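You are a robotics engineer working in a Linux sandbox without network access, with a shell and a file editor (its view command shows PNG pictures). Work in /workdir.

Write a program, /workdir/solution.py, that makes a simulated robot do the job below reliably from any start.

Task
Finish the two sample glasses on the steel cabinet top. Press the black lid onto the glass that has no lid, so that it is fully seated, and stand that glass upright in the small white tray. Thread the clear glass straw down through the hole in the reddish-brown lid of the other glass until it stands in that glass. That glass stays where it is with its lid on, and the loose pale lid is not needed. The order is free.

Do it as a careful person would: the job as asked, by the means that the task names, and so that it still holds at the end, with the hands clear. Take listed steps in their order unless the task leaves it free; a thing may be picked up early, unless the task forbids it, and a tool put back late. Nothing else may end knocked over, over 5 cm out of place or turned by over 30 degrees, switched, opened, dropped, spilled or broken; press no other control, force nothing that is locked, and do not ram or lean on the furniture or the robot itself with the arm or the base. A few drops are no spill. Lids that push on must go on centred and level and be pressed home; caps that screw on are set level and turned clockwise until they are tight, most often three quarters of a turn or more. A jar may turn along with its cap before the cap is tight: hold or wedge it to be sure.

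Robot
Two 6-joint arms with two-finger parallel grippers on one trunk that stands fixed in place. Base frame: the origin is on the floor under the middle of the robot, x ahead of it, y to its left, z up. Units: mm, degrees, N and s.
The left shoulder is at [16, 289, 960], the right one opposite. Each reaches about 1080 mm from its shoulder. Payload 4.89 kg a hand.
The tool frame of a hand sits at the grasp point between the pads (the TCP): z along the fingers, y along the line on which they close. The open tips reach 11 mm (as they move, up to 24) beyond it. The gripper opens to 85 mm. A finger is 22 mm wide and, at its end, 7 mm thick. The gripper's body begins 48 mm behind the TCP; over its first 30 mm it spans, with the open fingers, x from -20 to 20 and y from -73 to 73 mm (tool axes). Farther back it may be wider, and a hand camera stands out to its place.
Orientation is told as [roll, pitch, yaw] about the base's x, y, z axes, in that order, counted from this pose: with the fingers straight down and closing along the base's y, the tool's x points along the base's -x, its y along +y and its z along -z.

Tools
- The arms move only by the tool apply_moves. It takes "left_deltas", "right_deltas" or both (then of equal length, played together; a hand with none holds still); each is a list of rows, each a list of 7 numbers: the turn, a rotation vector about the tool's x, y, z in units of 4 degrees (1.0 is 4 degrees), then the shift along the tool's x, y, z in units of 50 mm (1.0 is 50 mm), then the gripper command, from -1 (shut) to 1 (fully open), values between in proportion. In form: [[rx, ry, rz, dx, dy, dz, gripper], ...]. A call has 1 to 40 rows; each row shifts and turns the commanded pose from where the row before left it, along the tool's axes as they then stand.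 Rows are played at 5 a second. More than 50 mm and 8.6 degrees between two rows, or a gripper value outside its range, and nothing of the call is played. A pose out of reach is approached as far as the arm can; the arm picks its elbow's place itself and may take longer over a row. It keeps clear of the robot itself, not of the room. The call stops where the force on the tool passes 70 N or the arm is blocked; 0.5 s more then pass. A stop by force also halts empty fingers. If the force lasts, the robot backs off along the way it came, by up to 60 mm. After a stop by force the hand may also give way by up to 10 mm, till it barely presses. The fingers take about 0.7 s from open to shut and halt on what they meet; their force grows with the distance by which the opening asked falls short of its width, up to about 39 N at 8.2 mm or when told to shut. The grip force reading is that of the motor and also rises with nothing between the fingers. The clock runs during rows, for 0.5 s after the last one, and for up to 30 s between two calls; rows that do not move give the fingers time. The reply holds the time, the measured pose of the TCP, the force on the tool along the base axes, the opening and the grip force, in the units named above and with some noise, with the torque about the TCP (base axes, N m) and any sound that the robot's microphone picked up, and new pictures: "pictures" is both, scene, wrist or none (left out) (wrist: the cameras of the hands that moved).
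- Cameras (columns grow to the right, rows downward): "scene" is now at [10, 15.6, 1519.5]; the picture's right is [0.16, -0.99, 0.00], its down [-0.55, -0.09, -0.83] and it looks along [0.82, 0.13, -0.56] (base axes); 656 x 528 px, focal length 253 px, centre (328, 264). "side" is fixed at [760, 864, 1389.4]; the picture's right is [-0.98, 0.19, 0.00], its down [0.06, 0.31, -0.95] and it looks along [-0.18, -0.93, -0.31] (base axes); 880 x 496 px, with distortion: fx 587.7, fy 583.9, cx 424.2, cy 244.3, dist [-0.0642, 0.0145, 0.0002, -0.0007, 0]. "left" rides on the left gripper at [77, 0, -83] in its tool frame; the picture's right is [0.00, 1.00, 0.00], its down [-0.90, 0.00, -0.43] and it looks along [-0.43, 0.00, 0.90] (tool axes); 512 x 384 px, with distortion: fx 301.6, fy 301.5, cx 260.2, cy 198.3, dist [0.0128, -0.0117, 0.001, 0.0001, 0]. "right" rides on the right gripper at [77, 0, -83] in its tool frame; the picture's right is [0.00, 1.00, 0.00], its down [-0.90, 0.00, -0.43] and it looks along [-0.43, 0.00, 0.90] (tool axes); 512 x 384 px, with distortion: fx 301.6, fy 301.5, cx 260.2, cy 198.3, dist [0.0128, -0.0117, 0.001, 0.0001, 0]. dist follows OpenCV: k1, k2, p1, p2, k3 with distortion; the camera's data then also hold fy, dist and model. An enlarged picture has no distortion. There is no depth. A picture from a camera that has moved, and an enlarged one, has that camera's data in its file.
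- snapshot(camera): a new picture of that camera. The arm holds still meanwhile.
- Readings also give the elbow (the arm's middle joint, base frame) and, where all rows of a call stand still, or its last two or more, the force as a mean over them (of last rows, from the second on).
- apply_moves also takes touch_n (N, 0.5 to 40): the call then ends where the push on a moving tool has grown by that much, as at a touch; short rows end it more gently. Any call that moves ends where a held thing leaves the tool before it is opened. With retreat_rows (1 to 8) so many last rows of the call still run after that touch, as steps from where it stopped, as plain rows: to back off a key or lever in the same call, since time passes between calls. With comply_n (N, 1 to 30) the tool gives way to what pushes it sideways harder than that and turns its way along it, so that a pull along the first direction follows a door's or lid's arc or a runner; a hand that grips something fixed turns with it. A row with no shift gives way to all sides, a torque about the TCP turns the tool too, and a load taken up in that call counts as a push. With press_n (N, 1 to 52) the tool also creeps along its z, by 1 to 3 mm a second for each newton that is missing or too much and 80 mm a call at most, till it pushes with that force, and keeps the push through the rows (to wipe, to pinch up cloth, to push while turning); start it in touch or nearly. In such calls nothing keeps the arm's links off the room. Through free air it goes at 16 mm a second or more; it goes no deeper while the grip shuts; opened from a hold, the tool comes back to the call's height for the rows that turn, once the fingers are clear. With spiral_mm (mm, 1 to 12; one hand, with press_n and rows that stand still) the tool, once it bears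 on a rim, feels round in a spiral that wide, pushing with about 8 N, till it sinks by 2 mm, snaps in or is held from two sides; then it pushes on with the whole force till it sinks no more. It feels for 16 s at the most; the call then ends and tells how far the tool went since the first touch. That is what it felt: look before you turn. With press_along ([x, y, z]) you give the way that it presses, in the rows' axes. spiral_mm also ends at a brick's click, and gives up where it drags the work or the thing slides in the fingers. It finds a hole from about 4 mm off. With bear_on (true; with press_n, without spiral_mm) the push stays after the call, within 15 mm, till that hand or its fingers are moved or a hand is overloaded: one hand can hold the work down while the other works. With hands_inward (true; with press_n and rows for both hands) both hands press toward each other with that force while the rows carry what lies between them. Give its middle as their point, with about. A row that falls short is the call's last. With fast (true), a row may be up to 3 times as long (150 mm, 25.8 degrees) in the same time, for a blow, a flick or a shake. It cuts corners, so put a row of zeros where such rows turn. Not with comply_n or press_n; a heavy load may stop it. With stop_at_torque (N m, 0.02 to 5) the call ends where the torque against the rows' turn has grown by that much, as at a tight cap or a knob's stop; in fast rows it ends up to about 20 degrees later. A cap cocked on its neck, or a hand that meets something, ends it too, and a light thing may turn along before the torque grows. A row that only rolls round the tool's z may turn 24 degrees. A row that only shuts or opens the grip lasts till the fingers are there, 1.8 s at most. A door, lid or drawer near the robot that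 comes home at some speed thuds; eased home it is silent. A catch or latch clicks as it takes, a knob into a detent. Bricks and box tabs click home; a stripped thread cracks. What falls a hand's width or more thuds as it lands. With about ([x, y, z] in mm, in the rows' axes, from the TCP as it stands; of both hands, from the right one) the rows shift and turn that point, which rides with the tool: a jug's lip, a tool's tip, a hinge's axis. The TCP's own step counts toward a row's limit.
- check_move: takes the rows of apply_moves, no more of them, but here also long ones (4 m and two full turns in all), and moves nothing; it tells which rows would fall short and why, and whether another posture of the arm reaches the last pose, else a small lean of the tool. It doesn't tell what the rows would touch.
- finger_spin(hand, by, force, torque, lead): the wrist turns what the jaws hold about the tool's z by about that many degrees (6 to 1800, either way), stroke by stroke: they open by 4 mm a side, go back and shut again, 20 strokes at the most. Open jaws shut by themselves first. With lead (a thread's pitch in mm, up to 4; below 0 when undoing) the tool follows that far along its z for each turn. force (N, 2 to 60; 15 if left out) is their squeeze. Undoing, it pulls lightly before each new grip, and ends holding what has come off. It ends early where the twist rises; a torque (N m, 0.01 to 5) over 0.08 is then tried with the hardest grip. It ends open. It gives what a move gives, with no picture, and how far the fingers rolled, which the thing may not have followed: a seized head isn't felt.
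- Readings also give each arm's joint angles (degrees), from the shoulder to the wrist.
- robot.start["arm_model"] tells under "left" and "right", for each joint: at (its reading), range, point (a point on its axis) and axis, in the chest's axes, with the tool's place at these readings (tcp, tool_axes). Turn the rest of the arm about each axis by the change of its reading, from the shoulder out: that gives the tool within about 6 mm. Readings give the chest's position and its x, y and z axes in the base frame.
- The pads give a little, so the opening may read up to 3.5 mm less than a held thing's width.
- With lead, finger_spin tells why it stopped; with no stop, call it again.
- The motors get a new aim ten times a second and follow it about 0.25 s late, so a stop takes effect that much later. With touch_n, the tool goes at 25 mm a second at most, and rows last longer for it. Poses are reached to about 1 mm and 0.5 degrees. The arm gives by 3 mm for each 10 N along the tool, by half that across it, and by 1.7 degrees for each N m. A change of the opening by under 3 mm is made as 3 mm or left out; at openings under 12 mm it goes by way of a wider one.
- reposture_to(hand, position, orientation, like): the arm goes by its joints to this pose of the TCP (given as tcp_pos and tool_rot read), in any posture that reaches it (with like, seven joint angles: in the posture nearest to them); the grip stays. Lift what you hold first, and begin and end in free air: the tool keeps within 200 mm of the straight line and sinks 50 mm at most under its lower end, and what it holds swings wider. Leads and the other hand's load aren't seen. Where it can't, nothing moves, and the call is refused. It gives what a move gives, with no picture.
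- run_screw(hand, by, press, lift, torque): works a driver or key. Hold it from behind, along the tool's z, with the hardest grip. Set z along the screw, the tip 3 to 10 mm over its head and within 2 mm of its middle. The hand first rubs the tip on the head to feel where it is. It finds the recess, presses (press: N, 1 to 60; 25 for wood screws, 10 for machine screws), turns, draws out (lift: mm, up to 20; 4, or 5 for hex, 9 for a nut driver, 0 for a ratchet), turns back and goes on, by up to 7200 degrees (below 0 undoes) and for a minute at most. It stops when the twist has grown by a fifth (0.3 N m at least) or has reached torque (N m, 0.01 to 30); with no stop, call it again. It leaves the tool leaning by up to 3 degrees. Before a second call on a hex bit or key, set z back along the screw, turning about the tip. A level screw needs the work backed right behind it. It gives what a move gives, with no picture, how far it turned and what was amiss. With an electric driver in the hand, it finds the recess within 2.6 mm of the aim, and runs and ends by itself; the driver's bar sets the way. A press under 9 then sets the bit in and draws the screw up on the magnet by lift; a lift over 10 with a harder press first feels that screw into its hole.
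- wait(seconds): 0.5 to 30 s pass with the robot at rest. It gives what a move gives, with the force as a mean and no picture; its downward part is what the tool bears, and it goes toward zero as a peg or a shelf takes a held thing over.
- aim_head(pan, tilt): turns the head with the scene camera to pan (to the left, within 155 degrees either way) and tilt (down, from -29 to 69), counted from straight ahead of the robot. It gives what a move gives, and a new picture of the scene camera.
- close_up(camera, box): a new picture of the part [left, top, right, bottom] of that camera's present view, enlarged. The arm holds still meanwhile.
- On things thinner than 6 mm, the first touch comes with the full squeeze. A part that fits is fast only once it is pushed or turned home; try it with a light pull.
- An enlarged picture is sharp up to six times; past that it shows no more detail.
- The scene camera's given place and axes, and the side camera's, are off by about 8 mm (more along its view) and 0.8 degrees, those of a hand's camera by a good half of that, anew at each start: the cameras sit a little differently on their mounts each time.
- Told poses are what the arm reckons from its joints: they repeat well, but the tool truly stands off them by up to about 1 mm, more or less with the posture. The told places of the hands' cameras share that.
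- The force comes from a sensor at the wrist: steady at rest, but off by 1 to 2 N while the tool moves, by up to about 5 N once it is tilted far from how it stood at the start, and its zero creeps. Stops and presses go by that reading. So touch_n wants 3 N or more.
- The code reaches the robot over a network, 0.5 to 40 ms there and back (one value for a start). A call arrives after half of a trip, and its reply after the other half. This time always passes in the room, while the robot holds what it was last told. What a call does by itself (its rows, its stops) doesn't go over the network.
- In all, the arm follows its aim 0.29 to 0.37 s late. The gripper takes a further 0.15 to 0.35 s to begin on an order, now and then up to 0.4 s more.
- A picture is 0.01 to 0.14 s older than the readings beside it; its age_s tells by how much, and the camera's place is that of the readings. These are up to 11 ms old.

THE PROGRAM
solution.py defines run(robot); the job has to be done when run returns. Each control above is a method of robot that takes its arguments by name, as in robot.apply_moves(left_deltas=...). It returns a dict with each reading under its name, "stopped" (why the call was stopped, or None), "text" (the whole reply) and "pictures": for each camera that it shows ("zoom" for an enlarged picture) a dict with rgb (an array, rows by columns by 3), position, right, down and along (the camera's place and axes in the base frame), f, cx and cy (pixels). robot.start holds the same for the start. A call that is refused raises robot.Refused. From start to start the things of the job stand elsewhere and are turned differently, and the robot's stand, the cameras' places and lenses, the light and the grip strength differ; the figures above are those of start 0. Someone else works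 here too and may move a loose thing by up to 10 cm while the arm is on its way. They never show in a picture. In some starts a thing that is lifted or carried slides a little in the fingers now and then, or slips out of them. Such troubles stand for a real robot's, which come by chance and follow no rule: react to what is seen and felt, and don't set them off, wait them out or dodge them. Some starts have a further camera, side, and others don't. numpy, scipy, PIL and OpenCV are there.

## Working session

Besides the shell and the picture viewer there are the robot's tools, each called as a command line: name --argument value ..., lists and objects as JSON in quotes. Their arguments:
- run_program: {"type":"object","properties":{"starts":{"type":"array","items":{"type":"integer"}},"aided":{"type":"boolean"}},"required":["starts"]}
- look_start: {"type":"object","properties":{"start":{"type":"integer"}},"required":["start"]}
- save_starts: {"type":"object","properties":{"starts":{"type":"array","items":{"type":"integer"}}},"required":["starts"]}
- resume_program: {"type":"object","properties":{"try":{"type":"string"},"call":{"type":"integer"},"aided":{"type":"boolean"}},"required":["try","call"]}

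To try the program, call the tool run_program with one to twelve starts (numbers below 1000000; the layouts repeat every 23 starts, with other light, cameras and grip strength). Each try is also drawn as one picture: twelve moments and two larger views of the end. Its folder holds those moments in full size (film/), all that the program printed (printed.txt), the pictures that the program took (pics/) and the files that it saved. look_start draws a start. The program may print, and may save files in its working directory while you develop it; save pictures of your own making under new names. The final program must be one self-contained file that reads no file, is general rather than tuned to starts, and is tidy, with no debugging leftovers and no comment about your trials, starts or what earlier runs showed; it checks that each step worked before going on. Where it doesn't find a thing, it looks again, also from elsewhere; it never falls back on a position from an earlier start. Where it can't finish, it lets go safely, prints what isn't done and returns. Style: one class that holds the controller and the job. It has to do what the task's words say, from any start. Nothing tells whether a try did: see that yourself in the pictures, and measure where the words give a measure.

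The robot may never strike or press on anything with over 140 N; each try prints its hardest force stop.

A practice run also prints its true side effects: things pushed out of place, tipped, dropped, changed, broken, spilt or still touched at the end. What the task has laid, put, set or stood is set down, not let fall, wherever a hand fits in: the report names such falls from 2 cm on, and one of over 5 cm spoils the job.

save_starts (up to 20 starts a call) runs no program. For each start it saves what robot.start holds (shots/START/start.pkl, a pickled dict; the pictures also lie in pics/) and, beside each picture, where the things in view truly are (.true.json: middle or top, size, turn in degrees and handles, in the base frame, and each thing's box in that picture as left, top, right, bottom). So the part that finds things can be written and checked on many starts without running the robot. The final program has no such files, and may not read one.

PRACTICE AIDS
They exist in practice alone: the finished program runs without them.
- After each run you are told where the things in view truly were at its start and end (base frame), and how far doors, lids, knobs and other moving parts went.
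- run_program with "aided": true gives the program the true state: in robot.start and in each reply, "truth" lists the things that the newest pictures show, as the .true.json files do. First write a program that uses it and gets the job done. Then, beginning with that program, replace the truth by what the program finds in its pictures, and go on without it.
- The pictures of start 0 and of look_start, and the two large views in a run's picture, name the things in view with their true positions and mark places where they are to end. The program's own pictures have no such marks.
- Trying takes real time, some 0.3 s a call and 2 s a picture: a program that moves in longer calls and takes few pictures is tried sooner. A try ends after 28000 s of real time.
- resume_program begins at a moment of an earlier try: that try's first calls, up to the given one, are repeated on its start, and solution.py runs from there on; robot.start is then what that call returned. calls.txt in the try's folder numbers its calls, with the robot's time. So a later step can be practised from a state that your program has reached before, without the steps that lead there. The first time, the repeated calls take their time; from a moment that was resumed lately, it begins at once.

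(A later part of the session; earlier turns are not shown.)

```bash
cd /workdir && cat src/a_head.py src/d_look.py src/d_see.py
```

```text
"""Cap the open glass and stand it in the tray; thread the straw into the lidded glass."""
import itertools
import re
from collections import namedtuple

import cv2
import numpy as np
from scipy import ndimage, optimize
from scipy.spatial.transform import Rotation

HANDS = ("left", "right")
UP = np.array([0.0, 0.0, 1.0])
DOWN = np.diag([-1.0, 1.0, -1.0])
MIRROR = np.array([1.0, -1.0, 1.0])

# Sizes of the work (mm).
TABLE, CABINET = 911.0, (618.0, 600.0)
AHEAD = np.array([640.0, 40.0, TABLE + 40])
GLASS_RADIUS, GLASS_HEIGHT = 36.0, 148.0
CAP_RADIUS, CAP_HEIGHT, PLUG_LENGTH = 37.5, 33.0, 9.0
CAPPED_HEIGHT = GLASS_HEIGHT + CAP_HEIGHT - PLUG_LENGTH
LID_RADIUS, LID_TOP, HOLE_RADIUS = 35.0, 154.0, 4.85
TRAY_SIZE, TRAY_HEIGHT, TRAY_FLOOR = (125.0, 95.0), 12.0, 4.0
STRAW_LENGTH, STRAW_RADIUS = 200.0, 4.0
GLASS_FLOOR, FINGER_WIDTH = 4.0, 22.0

# Where things are held: heights of the TCP over their feet, and the tool's lean for the glass. The capped glass is
# held by its cap, so that it stays upright if the grip gives.
GLASS_GRIP, CAPPED_GRIP, GRIP_LEAN = 109.0, 148.0, 70.0
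CAP_GRIP, STRAW_GRIP = 27.0, 20.0
PLUG = np.array([0.0, 0.0, CAP_GRIP])

# The glass is carried this low, round all that lies about; only the tray's rim is passed higher.
CARRY, OVER_RIM = 12.0, 29.0

# For each thing: the height looked at, the camera's distance, and the least score that counts as seen.
SIGHTS = {"jar": (LID_TOP, 280, 0.2), "spare": (12, 300, 0.08), "cap": (CAP_HEIGHT, 230, 0.55),
          "glass": (GLASS_HEIGHT, 220, 0.45), "tray": (TRAY_HEIGHT, 330, 0.48), "straw": (STRAW_RADIUS, 300, 0.62)}

# A pinch on the lying straw: which end (0 or 180), the tool's lean along it, its roll, its cant across it, how far in.
Pinch = namedtuple("Pinch", "end lean roll cant inset", defaults=[STRAW_GRIP])


class Trouble(Exception):
    """A step did not work out."""


class NoWay(Trouble):
    """There is no room for a move; nothing was moved."""


class Lost(Trouble):
    """A thing does not show."""


class Slip(Trouble):
    """A held thing has left the fingers."""


def other_than(hand):
    return HANDS[hand == "left"]


def skew(a, b):
    """The angle, 0 to 90 degrees, between lines of two headings."""
    return np.abs((a - b + 90) % 180 - 90)


def turn(axis, degrees):
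    """Rotation matrix about a unit vector."""
    return Rotation.from_rotvec(np.radians(degrees) * np.asarray(axis, float)).as_matrix()


def attitude(yaw, lean=0.0, roll=0.0):
    """Tool axes: fingers down, leant `lean` toward the heading `yaw`, rolled about themselves."""
    return turn(UP, yaw) @ turn([0, 1, 0], -lean) @ DOWN @ turn(UP, roll)


def heading(degrees):
    """Level unit vector."""
    return np.array([np.cos(np.radians(degrees)), np.sin(np.radians(degrees)), 0.0])


def unit(vector):
    return vector / np.linalg.norm(vector, axis=-1, keepdims=True)


def at_height(point, z):
    return np.array([point[0], point[1], z], float)


def apart(a, b):
    """Level distance between two points."""
    return float(np.hypot(a[0] - b[0], a[1] - b[1]))


class Job:
    """The controller of both arms and the job that it does."""

    def __init__(self, robot):
        self.robot = robot
        self.state = robot.start
        self.rng, self.variety = np.random.default_rng(0), 0.0
        self.aim = {hand: self.pose(hand) for hand in HANDS}
        self.jaws = {hand: 1.0 for hand in HANDS}
        self.load = {hand: np.zeros((0, 4)) for hand in HANDS}
        self.way_out, self.taken_from = {}, {}
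        self.things, self.ruled_out = {}, []
        self.top, self.corners = TABLE, None
        self.surveyed = self.snapped = self.capped = False
        self.read_arm_model(robot.start)
        self.read_cameras(robot.start)

    # ------------------------------------------------------------------ cameras

    def read_cameras(self, start):
        """Lenses of all cameras, and where the hand cameras are said to sit in their tool frames."""
        self.lens, self.mount, self.trim = {}, {}, {}
        for name in ("scene", *HANDS):
            picture = start["pictures"][name]
            self.lens[name] = {key: picture[key] for key in ("f", "cx", "cy")} | {"size": picture["rgb"].shape[1::-1]}
            self.trim[name] = np.zeros(6)
            frame = np.column_stack([picture[key] for key in ("right", "down", "along")])
            place, axes = self.pose(name) if name in HANDS else (np.zeros(3), np.eye(3))
            self.mount[name] = (axes.T @ (np.array(picture["position"]) - place),
                                Rotation.from_matrix(axes.T @ frame).as_matrix())

    def camera_pose(self, name):
        place, axes = self.pose(name) if name in HANDS else (np.zeros(3), np.eye(3))
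        return place + axes @ self.mount[name][0], axes @ self.mount[name][1]

    def photo(self, name, target=None, radius=None):
        """A picture of a camera's whole view, or of so many mm round a point."""
        lens = self.lens[name]
        size = np.array(lens["size"], float)
        middle, half = size / 2, size / 2
        if target is not None:
            place, frame = self.camera_pose(name)
            seen = (target - place) @ frame
            half = half * np.clip(radius * lens["f"] / max(seen[2], 1) / half[1], 1 / 6, 1)
            middle = np.clip(lens["f"] * seen[:2] / max(seen[2], 1) + [lens["cx"], lens["cy"]], half, size - half)
        box = [int(round(edge)) for edge in (*(middle - half), *(middle + half))]
        picture = self.call("close_up", camera=name, box=box)["pictures"]["zoom"]
        picture = {"camera": name, "rgb": picture["rgb"], "f": picture["f"],
                   "centre": np.array([picture["cx"], picture["cy"]]), "place": np.array(picture["position"], float),
                   "frame": np.column_stack([picture[key] for key in ("right", "down", "along")])}
        return picture | {"open": self.past_fingers(picture, *self.pose(name)) if name in HANDS
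                          else np.ones(picture["rgb"].shape[:2], np.uint8)}

    def past_fingers(self, picture, place, axes):
        """Which pixels of a hand camera's picture its own fingers leave open."""
        width = self.width(picture["camera"])
        mask = np.ones(picture["rgb"].shape[:2], np.uint8)
        for side in (1, -1):
            finger = [[x, side * (width / 2 + y), z] for x in (-15, 15)
                      for y, z in ((-4, self.finger_tips(width) + 5), (12, self.finger_tips(width) + 5), (-4, -45), (36, -45))]
            outline = self.pixels(picture, place + np.array(finger) @ axes.T)
            cv2.fillConvexPoly(mask, cv2.convexHull(outline.astype(np.int32)), 0)
        return mask

    def viewpoints(self, hand, target, distance, elevations, roomy=25.0):
        """Tool poses with room from which the hand's camera faces a point: places, axes, bearings, efforts."""
        grid = np.array([(e, a, r) for e in elevations for a in range(0, 360, 20) for r in range(0, 360, 30)], float)
        frames = Rotation.from_euler("ZYZ", np.column_stack([grid[:, 1], -90 - grid[:, 0], grid[:, 2]]), True).as_matrix()
        axes = frames @ self.mount[hand][1].T
        places = target - distance * frames[:, :, 2] - axes @ self.mount[hand][0]
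        usable = self.solve(hand, places, axes)[1] > 5
        places, axes, grid = places[usable], axes[usable], grid[usable]
        other, turned = self.pose(other_than(hand))
        angles, room = self.room(hand, places, axes)
        room = np.minimum(room, self.room(hand, places, axes, other_pose=(other - 45 * UP, turned))[1])
        effort = np.abs(angles - self.solve(hand, *self.aim[hand])[0]) @ [1, 1, 0.7, 0.5, 0.5, 0.3]
        free = room > roomy
        return places[free], axes[free], grid[free], effort[free]

    def view(self, hands, target, distance, elevations=(85, 72, 60), dislike=lambda bearings: -4 * bearings[:, 0]):
        """Bring the camera of the first hand that can do so to face a point, by default from steeply above."""
        for stretch, hand in itertools.product((1.0, 1.3, 1.7), filter(self.idle, hands)):
            self.park(other_than(hand))
            if self.jaws[hand] < 1:
                self.grip(hand, 85)
            places, axes, bearings, effort = self.viewpoints(hand, target, stretch * distance, elevations)
            effort += self.rng.normal(0, 20 * self.variety, len(effort))
            for best in np.argsort(effort + dislike(bearings))[:3] if len(places) else ():
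                try:
                    self.travel(hand, places[best], axes[best])
                    return hand
                except NoWay:
                    continue
        raise NoWay("no hand finds a place to look from")

    def bearing(self, hand):
        """Elevation, heading and roll (degrees) of a hand camera's view, as `viewpoints` counts them."""
        yaw, pitch, roll = Rotation.from_matrix(self.camera_pose(hand)[1]).as_euler("ZYZ", degrees=True)
        return np.array([pitch - 90, yaw + 180, roll + 180])

    def turn_head(self, pan, tilt):
        picture = self.call("aim_head", pan=pan, tilt=tilt)["pictures"]["scene"]
        frame = np.column_stack([picture[key] for key in ("right", "down", "along")])
        self.mount["scene"] = (np.array(picture["position"]), frame)
    # ------------------------------------------------------------------ pictures

    def eye(self, picture, trim=None):
        """Where the camera of a picture truly stood, and its axes."""
        trim = self.trim[picture["camera"]] if trim is None else trim
        frame = picture["frame"]
        return picture["place"] + frame @ trim[:3], frame @ Rotation.from_rotvec(trim[3:], True).as_matrix()

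    def pixels(self, picture, points):
        place, frame = self.eye(picture)
        seen = (points - place) @ frame
        return picture["f"] * seen[..., :2] / np.maximum(seen[..., 2:], 1) + picture["centre"] - 0.5

    def sample(self, picture, points):
        """The colours that a picture shows at a grid of points, and which of the points are in plain view."""
        where = self.pixels(picture, points).astype(np.float32)
        rgb = picture["rgb"].astype(np.float32)
        pitch = np.median(np.linalg.norm(np.diff(where[::9], axis=1), axis=-1))
        if pitch > 1.2:
            rgb = cv2.GaussianBlur(rgb, (0, 0), 0.45 * pitch)
        shown = cv2.remap(picture["open"], where, None, cv2.INTER_NEAREST) > 0
        return cv2.remap(rgb, where, None, cv2.INTER_LINEAR, borderMode=cv2.BORDER_REPLICATE), shown

    def chart(self, picture, middle, z, reach, grain):
        """A picture laid flat at a height, x down the rows and y along them: points, colours, what is in view."""
        steps = np.arange(-round(reach / grain), round(reach / grain) + 1) * grain
        x, y = np.meshgrid(middle[0] + steps, middle[1] + steps, indexing="ij")
        points = np.stack([x, y, np.full_like(x, z)], -1)
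        return points, *self.sample(picture, points)

    @staticmethod
    def brightness(rgb):
        return np.log(rgb.mean(-1) + 8)

    @staticmethod
    def warmth(rgb):
        """How orange and how yellow the colours are."""
        red, green, blue = np.moveaxis(rgb / (rgb.mean(-1, keepdims=True) + 8), -1, 0)
        return np.minimum(red - blue, 3 * (red - green)), np.minimum(green - blue, 3 * (green - red) + 0.8)

    def edges(self, rgb, shown, blur=1.0):
        """Edge directions as doubled angles, of length up to 1 where an edge stands out from the grain."""
        light = cv2.GaussianBlur(self.brightness(rgb), (0, 0), 0.7)
        down, across = np.gradient(light)
        tensor = (down + 1j * across) ** 2 * shown
        tensor = ndimage.gaussian_filter(tensor, blur)
        grain = np.median(np.abs(tensor[shown])) if shown.any() else 1.0
        return tensor / (np.abs(tensor) + 12 * grain + 1e-6)

    @staticmethod
    def correlate(image, kernel):
        """The real part of an image's correlation with a kernel."""
        return sum(cv2.filter2D(part(image).astype(np.float32), -1, part(kernel).astype(np.float32),
                                borderType=cv2.BORDER_CONSTANT) for part in (np.real, np.imag))

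    @staticmethod
    def offsets_within(radius, grain):
        """The cells of a square kernel as complex offsets in mm."""
        steps = np.arange(-np.ceil(radius / grain), np.ceil(radius / grain) + 1) * grain
        return steps[:, None] + 1j * steps[None, :]

    def ring(self, radius, grain):
        """Kernel that meets the edges of a circle."""
        cells = self.offsets_within(radius + 3 * grain, grain)
        weight = np.exp(-0.5 * ((np.abs(cells) - radius) / (0.7 * grain)) ** 2)
        return weight / weight.sum() * np.exp(2j * np.angle(cells))

    def disc(self, radius, grain):
        """Kernel that sets a disc against its surroundings."""
        cells = np.abs(self.offsets_within(1.3 * radius, grain))
        inner, outer = cells < radius, (cells > radius) & (cells < 1.3 * radius)
        return inner / inner.sum() - outer / outer.sum()

    @staticmethod
    def peak(points, score):
        """The place (between cells) and the height of a score's highest peak."""
        row, column = np.unravel_index(np.argmax(score[1:-1, 1:-1]), np.array(score.shape) - 2) + np.ones(2, int)
        place = points[row, column].copy()
        for step, (a, b, c) in ((points[1, 0] - points[0, 0], score[row - 1:row + 2, column]),
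                                (points[0, 1] - points[0, 0], score[row, column - 1:column + 2])):
            place += step * np.clip(0.5 * (c - a) / max(2 * b - a - c, 1e-9), -0.5, 0.5)
        return place, float(score[row, column])

    def vacant(self, points, name):
        """Which points lie on the cabinet, away from the other known things."""
        free = self.inside(points) > -25 if self.corners is not None else np.ones(points.shape[:-1], bool)
        for other in ("jar", "glass", "cap", "spare"):
            if other != name and other in self.things and {name, other} != {"glass", "tray"}:
                free &= np.linalg.norm(points[..., :2] - self.things[other][:2], axis=-1) > 45
        for spot in self.ruled_out:
            free &= np.linalg.norm(points[..., :2] - spot[:2], axis=-1) > 70
        return free

    def spot_lid(self, picture, near, reach, name):
        """Place and score of the reddish lid ("jar"), the pale lid ("spare") or the black cap, by colour."""
        height, radius = {"jar": (LID_TOP - 2, LID_RADIUS), "spare": (12, LID_RADIUS), "cap": (22, CAP_RADIUS + 4),
                          "glass": (CAPPED_HEIGHT - 10, CAP_RADIUS + 3)}[name]
        points, rgb, shown = self.chart(picture, near, self.top + height, reach + 50, 2.0)
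        if name in ("jar", "spare"):
            hue = np.clip(self.warmth(rgb)[name == "spare"], 0, 0.5)
        else:
            light = self.brightness(rgb)
            ground = np.percentile(light[shown], 60) if shown.any() else 0
            hue = np.where(self.inside(points) > 0, np.clip(ground - light, 0, 1), 0.3) / 2
        return self.peak(points, self.correlate(hue * shown, self.disc(radius, 2.0)) * self.vacant(points, name))

    def spot_hole(self, picture, near, reach):
        """The middle of the hole in the reddish lid, or None."""
        lid, score = self.spot_lid(picture, near, reach, "jar")
        if score < 0.15:
            return None
        points, rgb, shown = self.chart(picture, lid, self.top + LID_TOP, 14, 0.2)
        colour = cv2.GaussianBlur(rgb[..., 0] - rgb[..., 2], (0, 0), 1.0)
        lack = np.clip((0.8 - colour / max(np.median(colour), 1)) / 0.3, 0, 1)
        rough, score = self.peak(points, self.correlate(lack, self.disc(HOLE_RADIUS, 0.2)))
        lack *= np.linalg.norm(points - rough, axis=-1) < HOLE_RADIUS + 1.5
        if score < 0.45 or not shown.all():
            return None
        return (points * lack[..., None]).sum((0, 1)) / lack.sum()

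    def without_cap(self, picture):
        """The picture with the lying cap, whose outline is like a glass's rim, left out."""
        if "cap" not in self.things:
            return picture
        outline = np.array([at_height(self.things["cap"], self.top + z) + (CAP_RADIUS + 7) * heading(angle)
                            for z in (0, CAP_HEIGHT) for angle in range(0, 360, 30)])
        hull = cv2.convexHull(self.pixels(picture, outline).clip(-9999, 9999).astype(np.int32))
        return picture | {"open": cv2.fillConvexPoly(picture["open"].copy(), hull, 0)}

    def spot_round(self, picture, near, reach, name):
        """Place and score of the glass or the cap, by the circles on it."""
        if name == "glass" and not self.capped:
            picture, circles = self.without_cap(picture), ((GLASS_HEIGHT - 1, 32.6, 0.6), (2, 33.0, 0.4))
        else:
            height = CAP_HEIGHT if name == "cap" else CAPPED_HEIGHT
            circles = ((height - 1, 37.0, 0.5), (height - 1, 33.3, 0.5))
        score = 0
        for height, radius, share in circles:
            points, rgb, shown = self.chart(picture, near, self.top + height, reach + 42, 1.5)
            score += share * self.correlate(self.edges(rgb, shown, 0.8), self.ring(radius, 1.5))
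        score *= self.vacant(points, name) & (np.abs(points[..., :2] - near[:2]).max(-1) < reach)
        return self.peak(points, score)

    def spot_oblong(self, pictures, near, reach, z, size, yaws, grain, name=None):
        """Place with heading, and score, of a level rectangle, by its edges."""
        radius, edges, count = np.hypot(*size) / 2 + 2 * grain, 0, 0
        for picture in pictures:
            points, rgb, shown = self.chart(picture, near, z, reach + radius, grain)
            if name:
                eye = self.eye(picture)[0]
                shown &= self.inside(eye + (points - eye) * (eye[2] - self.top) / (eye[2] - z)) > 8
            edges, count = edges + self.edges(rgb, shown, 1.2 / min(grain, 2) ** 0.5), count + shown
        free = np.abs(points[..., :2] - near[:2]).max(-1) < reach
        if name:
            free &= self.vacant(points, name) & (self.inside(points) > 30)
        found = []
        for yaw in yaws:
            cells = self.offsets_within(radius, grain) * np.exp(-1j * np.radians(yaw))
            along, across = np.abs(cells.real) - size[0] / 2, np.abs(cells.imag) - size[1] / 2
            ends, sides = (np.exp(-0.5 * (a / grain) ** 2) * (b < -6) for a, b in ((along, across), (across, along)))
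            kernel = (ends / ends.sum() - sides / sides.sum()) * np.exp(2j * np.radians(yaw)) / 2
            in_view = np.maximum(self.correlate(count, np.abs(kernel)), 0.72) if name else 1
            place, score = self.peak(points, self.correlate(edges / np.maximum(count, 1), kernel) * free / in_view)
            found.append((score, *place[:2], yaw))
        score, *place = max(found)
        return np.array(place), score

    def spot_tray(self, picture, near, reach):
        """Place with heading, and score, of the tray, by its rim."""
        z, size = self.top + TRAY_HEIGHT - 1, np.array(TRAY_SIZE) - 4
        place, score = self.spot_oblong([picture], near, reach, z, size, np.arange(0, 180, 3.0), 2.0, "tray")
        return self.spot_oblong([picture], place, 6, z, size, place[2] + np.arange(-3, 3.1, 1), 0.8)[0], score

    def fit_cabinet(self, pictures, near, reach, spread):
        """Find the corners of the cabinet's top: near, left, far, right. The wall runs along the last two."""
        yaws = near[2] + np.arange(-spread, spread + 0.1, 2.0)
        place, score = self.spot_oblong(pictures, near, reach, self.top, CABINET, yaws, 6.0)
        place, _ = self.spot_oblong(pictures, place, 12, self.top, CABINET, place[2] + np.arange(-1.5, 1.6, 0.5), 3.0)
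        along, across = CABINET[0] / 2 * heading(place[2]), CABINET[1] / 2 * heading(place[2] - 90)
        self.corners = at_height(place, self.top) + [-along - across, along - across, along + across, across - along]
        return place, score

    def concentric(self, picture, near, z, inner, outer):
        """The middle, at a height, about which the edges between two radii are most nearly circles."""
        radii, angles = np.arange(inner, outer, 0.2), np.radians(np.arange(0, 360, 2.0))
        fan = radii[:, None] * np.stack([np.cos(angles), np.sin(angles), 0 * angles], 1)[:, None]

        def roundness(offset):
            rgb, shown = self.sample(picture, at_height(near[:2] + offset, z) + fan)
            slope = ndimage.gaussian_filter1d(self.brightness(rgb), 2.0, axis=1, order=1)
            slope = slope / (np.sqrt((slope ** 2).mean(1, keepdims=True)) + 0.003) * shown
            return (slope.mean(0) ** 2).mean()

        start = max((np.array([x, y]) for x in np.arange(-4, 4.1, 1.0) for y in np.arange(-4, 4.1, 1.0)), key=roundness)
        fit = optimize.minimize(lambda offset: -roundness(offset), start, method="Nelder-Mead",
                                options={"initial_simplex": start + np.eye(3)[:, :2] / 2, "xatol": 0.03, "fatol": 1.0})
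        return at_height(near[:2] + fit.x, z), -fit.fun

    def in_sight(self, picture, points, name):
        """Which points on the cabinet no other thing hides or borders."""
        eye, clear = self.eye(picture)[0], np.abs(self.inside(points)) > 9
        for x, y, radius, top in self.posts((name,))[1:]:
            ray = (eye - points)[..., :2] * min(1.0, (top - self.top) / (eye[2] - self.top))
            offset = [x, y] - points[..., :2]
            share = np.clip((offset * ray).sum(-1) / ((ray * ray).sum(-1) + 1e-6), 0, 1)
            clear &= np.linalg.norm(offset - share[..., None] * ray, axis=-1) > radius + 12
        return clear & (self.inside(points) > 0)

    def fine_detail(self, picture, near, reach, grain):
        """The bare top laid flat with only its finest detail left, in units of its grain, and where it is bare."""
        points, rgb, shown = self.chart(picture, near, self.top + STRAW_RADIUS, reach, grain)
        detail = self.brightness(rgb)
        ground = cv2.medianBlur((46 * detail).astype(np.uint8), 15)
        shown &= cv2.morphologyEx(ground, cv2.MORPH_GRADIENT, np.ones((5, 5))) < 10
        shown = ndimage.binary_erosion(shown & self.in_sight(picture, points, "straw"), iterations=3)
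        weight = cv2.GaussianBlur(shown.astype(np.float32), (0, 0), 3.2 / grain) + 1e-6
        for _ in range(2):
            detail = detail - cv2.GaussianBlur(detail * shown, (0, 0), 3.2 / grain) / weight
        level = np.median(np.abs(detail[shown])) if shown.any() else 1.0
        return np.dstack([np.tanh(detail / (7 * level + 1e-4)) * shown, shown]).astype(np.float32)

    def spot_straw(self, pictures, near, reach, grain=1.4):
        """Place with heading, and score, of the lying straw: a narrow streak that differs from what lies beside it."""
        def mean(image, along, across):
            return cv2.blur(image, (int(across / grain) | 1, int(along / grain) | 1), borderType=cv2.BORDER_CONSTANT)

        def search(near, reach, yaws, stretch, level, cap):
            layers = [self.fine_detail(picture, near, reach + 130, grain) for picture in pictures]
            size, found = len(layers[0]), []
            steps = (np.arange(size) - (size - 1) / 2) * grain
            for yaw in yaws:
                warp, streak = cv2.getRotationMatrix2D(((size - 1) / 2,) * 2, -yaw, 1), 0
                for layer in layers:
                    detail, shown = cv2.split(cv2.warpAffine(layer, warp, (size, size)))
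                    energy = mean(mean(detail, stretch, 0) ** 2, 0, 8)
                    beside = np.maximum(*(np.roll(mean(energy, 25, 14), int(side / grain), 1) for side in (-16, 16)))
                    streak += np.clip(np.log((energy + level) / (beside + level)), 0, cap) - 0.25 * shown
                points = at_height(near, 0) + steps[:, None, None] * heading(yaw) + steps[:, None] * heading(yaw + 90)
                score = mean(streak / len(layers), STRAW_LENGTH, 6) * (np.hypot(steps[:, None], steps) < reach)
                for spot in self.ruled_out:
                    on_line = (np.abs((points - spot)[..., :2] @ turn(UP, spot[2])[:2, :2]) < [140, 35]).all(-1)
                    score *= ~on_line | (skew(yaw, spot[2]) > 10)
                place, best = self.peak(points, score)
                found.append((best, *place[:2], yaw))
            return max(found)

        score, *place = search(near, reach, np.arange(0, 180, 2.0), 30, 0.008, 2.5)
        return np.array(search(np.array(place), 70, place[2] + np.arange(-2, 2.1, 0.5), 11, 0.03, 1.6)[1:]), score

    def spot_tip(self, picture, hole, height):
        """Where the held straw's lower end shows against the reddish lid, taken to be so high over it; and a score."""
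        points, rgb, _ = self.chart(picture, hole, hole[2] + height, 34, 0.2)
        rgb = cv2.GaussianBlur(rgb, (0, 0), 1.2)
        lid = np.median(rgb[self.warmth(rgb)[0] > 0.3].reshape(-1, 3), axis=0)
        sheen = (rgb[..., 2] - rgb[..., 0] * lid[2] / lid[0]) / lid[0]
        lines = np.tanh(8 * cv2.morphologyEx(sheen, cv2.MORPH_TOPHAT, np.ones((11, 11))))
        away = unit((hole - self.eye(picture)[0])[:2])
        cells = self.offsets_within(11, 0.2) / complex(*away)
        ring = np.exp(-0.5 * ((np.abs(cells) - STRAW_RADIUS + 0.55) / 0.45) ** 2)
        sides = np.exp(-0.5 * ((np.abs(cells.imag) - STRAW_RADIUS + 0.45) / 0.45) ** 2) * (cells.real > 0) * (cells.real < 8)
        outline = np.maximum(ring * np.where(cells.real < 0, 1.5, 1.0), 0.6 * sides)
        beyond = (np.abs(cells) > STRAW_RADIUS + 1) & (np.abs(cells) < 2 * STRAW_RADIUS) & (cells.real < 0)
        return self.peak(points, self.correlate(lines, outline / outline.sum() - beyond / beyond.sum()))

    @staticmethod
    def crossing(rays, height, trust):
        """The point nearest to rays (origin, direction) and, as trusted, to a height; and how far a ray misses it."""
        across = [np.eye(3) - np.outer(direction, direction) for _, direction in rays]
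        point = np.linalg.solve(sum(across) + trust * np.outer(UP, UP),
                                sum(a @ origin for a, (origin, _) in zip(across, rays)) + trust * height * UP)
        return point, max(np.linalg.norm(a @ (point - origin)) for a, (origin, _) in zip(across, rays))

    def fit_cameras(self, sightings):
        """Find the hand cameras' true mounts and the hole's place from sightings (picture, point) of the hole."""
        rays = [unit((point - self.eye(picture)[0]) @ self.eye(picture)[1]) for picture, point in sightings]

        def misses(values):
            out = [values[3:] / np.tile([4, 4, 4, 0.5, 0.5, 0.5], 2), [(values[2] - TABLE - LID_TOP) / 10]]
            for (picture, _), ray in zip(sightings, rays):
                place, frame = self.eye(picture, values[3:].reshape(2, 6)[HANDS.index(picture["camera"])])
                out.append(np.cross(values[:3] - place, frame @ ray) / 0.4)
            return np.concatenate(out)

        fit = optimize.least_squares(misses, np.r_[sightings[0][1], np.zeros(12)])
        self.trim.update(zip(HANDS, fit.x[3:].reshape(2, 6)))
        return fit.x[:3], 0.4 * np.linalg.norm(fit.fun[13:].reshape(-1, 3), axis=1).max()

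    def fit_head(self, picture, matches):
        """Find the head camera's true mount from (point as its picture told it, true point, weight) matches."""
        place, frame = self.eye(picture)
        rays = [unit(told - place) @ frame for told, _, _ in matches]

        def misses(trim):
            place, frame = self.eye(picture, trim)
            out = [np.cross(point - place, frame @ ray) * weight for (_, point, weight), ray in zip(matches, rays)]
            return np.concatenate([trim / [8, 8, 12, 0.8, 0.8, 0.8], *out])

        self.trim["scene"] = optimize.least_squares(misses, self.trim["scene"], loss="soft_l1").x
```

```bash
cd /workdir && cat src/d_survey.py src/g_straw.py src/h_work.py
```

```text
    # ------------------------------------------------------------------ finding things

    def spot(self, name, pictures, near, reach, doubt=1.0):
        """Where pictures show a thing within reach of a point, or None; with less doubt a fainter sign will do."""
        picture = pictures[-1]
        least, by_head = doubt * SIGHTS[name][2], picture["camera"] == "scene"
        if name == "straw":
            place, score = self.spot_straw(pictures, near, reach)
            least *= 0.7 if len(pictures) == 1 else 1
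        elif name == "tray":
            place, score = self.spot_tray(picture, near, reach)
            least *= 0.7 if apart(self.things.get("glass", UP), place) < 90 else 1
        elif name in ("jar", "spare"):
            place, score = self.spot_lid(picture, near, reach, name)
        elif by_head and (name == "cap" or self.capped):
            (place, score), least = self.spot_lid(picture, near, reach, name), 0.18
        else:
            place, score = self.spot_round(picture, near, reach, name)
            if score > least and not by_head:
                place = self.concentric(picture, place, place[2], 28, 39)[0]
        self.note("spot", name, picture["camera"], place, score)
        return place if score > least else None

    def overview(self):
        """The head's picture of the whole top, with idle hands out of its way."""
        for hand in HANDS:
            self.park(hand)
        return self.photo("scene", AHEAD if self.corners is None else self.corners.mean(0) + 40 * UP, 400)

    def scan(self, names, picture):
        """Note where the head's picture shows these things."""
        for name in names:
            known = self.things.get(name)
            place = self.spot(name, [picture], *((self.corners.mean(0), 420) if known is None else (known, 130)))
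            if place is not None and (known is None or apart(place, known) > 20 or not self.surveyed):
                self.things[name] = place

    def sweep(self, name):
        """Look for a thing with the hand cameras, quarter by quarter of the top."""
        middle = self.corners.mean(0)
        for corner in self.corners:
            target = (middle + corner) / 2 + SIGHTS[name][0] * UP
            try:
                hand = self.view(HANDS[::1 if target[1] > 40 else -1], target, 400, (70, 55))
            except NoWay:
                continue
            place = self.spot(name, [self.photo(hand)], target, 230)
            if place is not None:
                self.things[name] = place
                return

    def inspect(self, name, hands):
        """Look at where a thing is thought to be from close by; tells where it shows, or None."""
        height, distance, _ = SIGHTS[name]
        guess = self.things[name]
        target, pictures = at_height(guess, self.top + height), []
        if name == "straw":
            for slant in (50, 10):
                hand = self.view(hands, target, distance, (45, 55),
                                 lambda bearings: 8 * np.abs(skew(bearings[:, 1], guess[2]) - slant) + 3 * bearings[:, 0])
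                pictures.append(self.photo(hand, target, 130))
        else:
            pictures.append(self.photo(self.view(hands, target, distance), target, 130))
        return self.spot(name, pictures, guess, 125)

    def seek(self, name, ruled_out):
        """Look over the top for a thing, away from the spots ruled out: with the head at first, else with the hands."""
        self.ruled_out = ruled_out
        try:
            if len(ruled_out) < 3:
                self.scan([name], self.overview())
            if name not in self.things:
                self.sweep(name)
        finally:
            self.ruled_out = []

    def locate(self, name, hands=HANDS[::-1]):
        """Find a thing and make sure of its place from close by."""
        misses = []
        for _ in range(7):
            if name not in self.things:
                self.seek(name, misses[1:])
            if name not in self.things:
                break
            guess, place = self.things[name], self.inspect(name, hands)
            if place is None:
                misses.append(self.things.pop(name))
                continue
            self.things[name] = place
            if apart(place, guess) < 25:
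                return place
        raise Lost(f"the {name} was not found")

    def calibrate(self):
        """Sight the hole in the reddish lid from all round, which gives its place and the hand cameras' mounts."""
        sightings, wide = [], []
        for hand in HANDS:
            used = []

            def likeness(bearings):
                gaps = [np.minimum(np.abs((bearings - before + 180) % 360 - 180) @ [1, 0.6, 0.8], 100) for before in used]
                return -6 * np.min(gaps, 0) if used else -4 * bearings[:, 0]

            for distance in (330, 210, 430, 250, 380):
                target = at_height(self.things["jar"], self.top + LID_TOP)
                self.view([hand], target, distance, (80, 62, 45), likeness)
                used.append(self.bearing(hand))
                picture = self.photo(hand, target, 70 if sightings else 100)
                hole = self.spot_hole(picture, target, 70)
                if hole is not None:
                    self.things["jar"] = hole
                    sightings.append((picture, hole))
                if distance in (330, 430):
                    wide.append(self.photo(hand))
        if min(sum(picture["camera"] == hand for picture, _ in sightings) for hand in HANDS) < 4:
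            raise Trouble("the hole in the reddish lid was not seen")
        hole, miss = self.fit_cameras(sightings)
        self.note("calibrated", hole, miss)
        if miss > 3:
            raise Trouble("the views of the reddish lid disagree")
        self.things["jar"], self.top = hole, hole[2] - LID_TOP
        return wide

    def survey(self):
        """Find the cabinet and all that stands on it."""
        self.turn_head(3, 45)
        picture = self.overview()
        outline, score = self.fit_cabinet([picture], np.array([*AHEAD[:2], 45]), 200, 20)
        if score < 0.25:
            raise Trouble("the cabinet was not found")
        self.scan(["jar", "spare", "cap", "tray"], picture)
        told = [(corner, 0.15) for corner in self.corners]
        self.locate("jar")
        wide = self.calibrate()
        self.fit_cabinet(wide, outline, 50, 4)
        matches = [(seen, corner, weight) for (seen, weight), corner in zip(told, self.corners)]
        lid = self.things["jar"] - 2 * UP
        self.fit_head(picture, matches + [(self.spot_lid(picture, lid, 70, "jar")[0], lid, 0.5)])
        self.scan(["spare", "cap", "tray", "glass", "straw"], picture)
        self.locate("glass", HANDS)
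        self.surveyed = True

    # ------------------------------------------------------------------ the straw

    def straw_grip(self, grip):
        """The tool pose of a pinch on the lying straw, and the pinched point in tool axes."""
        straw = self.things["straw"]
        axes, along = attitude(straw[2] + grip.end, grip.lean, grip.roll), heading(straw[2] + grip.end)
        point = at_height(straw, self.top + STRAW_RADIUS) - (STRAW_LENGTH / 2 - grip.inset) * along
        tips = self.finger_tips(0)
        drop = tips * np.cos(np.radians(grip.lean)) + FINGER_WIDTH / 2 * np.sin(np.radians(grip.lean))
        pinch = at_height((tips - 3) * axes[:, 2] - 0.3 * grip.lean * along, STRAW_RADIUS - 1 - drop) @ axes
        axes = turn(along, grip.cant) @ axes
        return point - axes @ pinch, axes, pinch

    def pinch_room(self, hand, grip):
        place, axes, _ = self.straw_grip(grip)
        return self.room_along(hand, [(place + 60 * UP, axes), (place, axes)], ignore=("straw", "table", "arm"), width=30)

    def plan_straw(self):
        """Hand, pinch and upright attitude with the most room for picking up and threading the straw; or None."""
        hole, plans = at_height(self.things["jar"], self.top + LID_TOP), []
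        sunk = STRAW_LENGTH - STRAW_GRIP - LID_TOP + GLASS_FLOOR
        for hand, lean, roll in itertools.product(HANDS, (5, 15, 30), (0, 180)):
            grips = [Pinch(end, lean, roll, cant) for end in (0, 180) for cant in (0, 4, -4, 8, -8)]
            rooms = {grip: self.pinch_room(hand, grip) for grip in grips}
            pinch = self.straw_grip(grips[0])[2]
            for yaw in range(-180, 180, 15):
                upright = attitude(yaw, 90 - lean, 180 - roll)
                poses = [(hole + z * UP - upright @ pinch, upright) for z in (STRAW_LENGTH + 10, sunk)]
                poses.append((poses[1][0] - 50 * upright[:, 2], upright))
                high = self.room_along(hand, poses, ignore=("straw", "arm"), width=30)
                cost = lean / 6 + 2 * (hand == "left") + abs(yaw - (-50 if hand == "left" else 50)) / 15
                for grip, low in rooms.items() if high > 0 else ():
                    merit = min(low, 22) + min(high, 12) + 3 * min(low, high, 8) - 2 * abs(grip.cant) - cost
                    plans.append((low > 0, merit + self.variety * self.rng.normal(), hand, grip, upright))
        if not plans:
            raise NoWay("no hand has room to thread the straw")
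        workable, _, *plan = max(plans, key=lambda plan: plan[:2])
        return plan if workable else None

    def take_straw(self, hand, grip):
        """Pinch the straw and lift it; tells the pinched point and the far tip in tool axes."""
        place, axes, pinch = self.straw_grip(grip)
        dip = FINGER_WIDTH * np.sin(np.radians(abs(grip.cant)))
        self.park(other_than(hand))
        self.grip(hand, 30)
        self.travel(hand, place + 60 * UP, axes)
        self.way_out[hand] = 50 * UP
        self.line(hand, place + 12 * UP, step=12)
        for _ in range(2):
            if self.line(hand, place - 5 * UP, step=1, touch_n=4):
                self.shift(hand, (1.5 - dip / 2) * UP)
            self.note("pinch", tuple(grip), self.pose(hand)[0] - place)
            if self.pose(hand)[0][2] < place[2] + dip / 2 + 4.5:
                break
        else:
            raise Trouble("the fingers came down on the straw")
        along = heading(self.things["straw"][2] + grip.end) @ axes
        spheres = np.array([[*(pinch + (s - grip.inset) * along), 5] for s in np.linspace(5, STRAW_LENGTH - 5, 11)])
        self.hold(hand, "straw", spheres, 5, 10)
        self.withdraw(hand)
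        return pinch, pinch + (STRAW_LENGTH - grip.inset) * along

    def free_straw(self):
        """Lay the straw, pinched wherever a hand has room, out in the open."""
        grips = itertools.starmap(Pinch, itertools.product((0, 180), (5, 30), (0, 180), (0, 8, -8), range(20, 181, 20)))
        _, room, hand, grip = max(
            (min(room, 15) - grip.lean / 10 - abs(grip.cant) / 4 - abs(grip.inset - 100) / 80, room, hand, grip)
            for grip in grips for hand in HANDS for room in [self.pinch_room(hand, grip)])
        if room < 0:
            raise NoWay("no hand has room to pinch the straw")
        self.take_straw(hand, grip)
        name, (place, axes), straw = self.taken_from[hand]
        options = []
        for offset in np.mgrid[-300:301:30, -300:301:30, :1].reshape(3, -1).T:
            gap = min(self.elbow_room(straw + offset + s * heading(straw[2])) for s in (-90, -45, 0, 45, 90))
            if gap > -25:
                cost = np.linalg.norm(offset) / 50 - min(gap, 50) / 2
                options.append((cost, [(place + offset + z * UP, axes) for z in (0, 40)]))
        goal = self.best_of(hand, options, ignore=("table",), load=np.zeros((0, 4)))[0]
        self.taken_from[hand] = name, goal, straw + goal[0] - place
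        self.put_back(hand)

    def sight_tip(self, camera, hole):
        """The sight line, counted from the hole, on which a camera sees the straw's tip; or None."""
        picture = self.photo(camera, hole + 12 * UP, 55)
        seen = self.spot_hole(picture, hole, 20)
        if seen is None:
            return None
        tip, score = self.spot_tip(picture, seen, 12)
        self.note("tip", camera, seen - hole, tip - seen, score)
        eye = self.eye(picture)[0]
        return (eye - seen, unit(tip - eye)) if score > 0.4 else None

    def sight_lines(self, watcher, hole, anew):
        """Sight lines to the straw's tip from the head and the free hand, which seeks a view across the others."""
        rays = [ray for ray in [self.sight_tip("scene", hole)] if ray]

        def likeness(bearings):
            views = Rotation.from_euler("ZY", bearings[:, 1::-1], True).apply([1, 0, 0])
            return 600 * np.max([np.abs(views @ direction) for _, direction in rays or [(0, heading(0))]], 0).clip(0.5)

        for look in range(3 if anew else 1):
            if anew:
                try:
                    self.view([watcher], hole + 12 * UP, 220, (40, 48, 56), likeness)
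                except NoWay:
                    break
            rays += [ray for ray in [self.sight_tip(watcher, hole)] if ray]
            if not rays or min((a[1] @ b[1] for a, b in itertools.combinations(rays, 2)), default=1) < 0.9:
                break
        return rays

    def steer_tip(self, hand, tip, goal):
        """Bring a point of the tool to a place, going by the measured pose."""
        for _ in range(8):
            place, axes = self.pose(hand)
            error = goal - place - axes @ tip
            if np.hypot(*error[:2]) < 0.25 and abs(error[2]) < 1.5:
                return
            if self.shift(hand, error * (1 if np.linalg.norm(error) > 2 else 0.7), step=3, touch_n=5):
                return self.shift(hand, 5 * UP)

    def next_aim(self, bumps):
        """The likeliest offset of the hole's true middle, given where the tip has met the lid instead."""
        cells = self.offsets_within(2.5, 0.1).ravel()
        odds = np.exp(-0.5 * (np.abs(cells) / 0.7) ** 2)
        for bump in bumps:
            odds *= 1 - 0.9 * np.exp(-(np.abs(cells - complex(*bump[:2])) / 0.8) ** 4)
        return np.array([cells[odds.argmax()].real, cells[odds.argmax()].imag, 0])

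    def start_straw(self, hand, tip, hole):
        """Aim the straw's tip at the hole by sight and touch and slip it in; tells where the tip is in tool axes."""
        def offset():
            place, axes = self.pose(hand)
            return place + axes @ tip - hole

        anew, unseen, bumps = True, 0, []
        for _ in range(16):
            rays = self.sight_lines(other_than(hand), hole, anew)
            seen, miss = self.crossing(rays, offset()[2], 0.3 if bumps else 0.005) if rays else (None, np.inf)
            self.note("offset", seen, miss)
            anew = miss > 0.8 or len(rays) < 2
            if miss > 0.8:
                unseen += 1
                if unseen > 4:
                    break
                if self.shift(hand, -8 * UP, step=1, touch_n=3.5):
                    self.shift(hand, 13 * UP, step=3)
                continue
            tip = tip + (seen - offset()) @ self.pose(hand)[1]
            for _ in range(2 if np.hypot(*seen[:2]) < 2 and seen[2] < 14 else 0):
                self.steer_tip(hand, tip, hole + 2.5 * UP + self.next_aim(bumps))
                if not self.shift(hand, -20 * UP, step=1, touch_n=3.5):
                    return tip
                bumps.append(offset())
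                self.note("bump", bumps[-1])
                tip = tip - bumps[-1][2] * UP @ self.pose(hand)[1]
                self.shift(hand, 4 * UP, step=2)
                if abs(bumps[-1][2]) > 1:
                    bumps[-1] = 9 * heading(0)
                    break
            self.steer_tip(hand, tip, hole + 11 * UP)
        raise Trouble("the straw's tip does not find the hole")

    def sink_straw(self, hand, tip, down):
        """Let the started straw down along itself till it is felt to stand on the glass's floor."""
        def way_left():
            place, axes = self.pose(hand)
            return (place + axes @ tip)[2] - self.top - GLASS_FLOOR

        start = self.pose(hand)[0]
        self.park(other_than(hand))
        touched = (self.shift(hand, (way_left() - 10) * down, step=4, touch_n=5)
                   or self.shift(hand, 22 * down, step=1, touch_n=4))
        self.note("short", way_left())
        if not touched or way_left() > 15:
            self.way_out[hand] = start - self.pose(hand)[0] - 45 * down
            raise Trouble("the straw does not reach the glass's floor")
        self.shift(hand, UP)

    def thread_straw(self):
        """Thread the straw down through the hole in the reddish lid till it stands in that glass."""
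        self.locate("jar")
        self.locate("straw")
        plan = self.plan_straw()
        if plan is None:
            self.free_straw()
            raise Trouble("there was no room to take the straw by an end")
        hand, grip, upright = plan
        pinch, tip = self.take_straw(hand, grip)
        hole = at_height(self.things["jar"], self.top + LID_TOP)
        self.travel(hand, hole + 20 * UP - upright @ tip, upright)
        self.way_out[hand] = 50 * UP
        tip = self.start_straw(hand, tip, hole)
        try:
            self.sink_straw(hand, tip, self.pose(hand)[1] @ unit(tip - pinch))
        except Slip:
            print("The straw slipped from the fingers and slid on into its glass.")
        self.way_out[hand] = -50 * upright[:, 2] + 10 * UP
        self.open(hand, 30)
        self.withdraw(hand)
        self.things["standing straw"] = hole

    # ------------------------------------------------------------------ the job

    def put_back(self, hand):
        """Lay the held cap or straw down where it was taken from."""
        name, (place, axes), spot = self.taken_from[hand]
        self.park(other_than(hand))
        self.travel(hand, place + 40 * UP, axes, level=name == "cap", ignore=("table",))
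        self.lower(hand, 44)
        self.things[name], self.way_out[hand] = spot, 60 * UP
        self.open(hand, 30 if name == "straw" else 85)
        self.withdraw(hand)

    def clear_hands(self):
        """Set down whatever is held and take both hands away."""
        for hand in HANDS[::-1]:
            if not len(self.load[hand]):
                if hand in self.way_out and self.jaws[hand] == -1 and self.width(hand) > 4:
                    self.open(hand, self.width(hand) + 22)
            elif self.taken_from[hand][0] == "glass":
                if hand not in self.way_out:
                    self.stand_glass()
                self.leave_glass()
            self.withdraw(hand)
        for hand in HANDS:
            if len(self.load[hand]):
                self.put_back(hand)
        for hand in HANDS[::-1]:
            self.park(hand)

    def attempt(self, step, tries, needed=()):
        """Try a step, starting afresh after each trouble with a new look for the things needed; tells whether it was done."""
        self.variety = 0.0
        for _ in range(tries):
            try:
                step()
                return True
            except (Trouble, self.robot.Refused) as trouble:
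                print(f"{step.__name__}: {trouble}")
                self.variety += 2.5 * isinstance(trouble, (NoWay, Lost))
            try:
                self.clear_hands()
                if needed:
                    self.scan(needed, self.overview())
            except (Trouble, self.robot.Refused) as trouble:
                print(f"clearing up: {trouble}")
        return False

    def work(self):
        undone = []
        if not self.attempt(self.survey, 3):
            return print("Not done: the things on the cabinet were not found.")
        if not self.attempt(self.cap_glass, 5, ["jar", "glass"]):
            undone.append("the black lid is not seated")
        if not self.attempt(self.stand_in_tray, 4, ["jar", "tray"]):
            undone.append("the glass does not stand in the tray")
        if not self.attempt(self.thread_straw, 8, ["jar", "straw"]):
            undone.append("the straw is not threaded")
        self.attempt(self.clear_hands, 2)
        print("Not done: " + "; ".join(undone) + "." if undone else "Done.")
```

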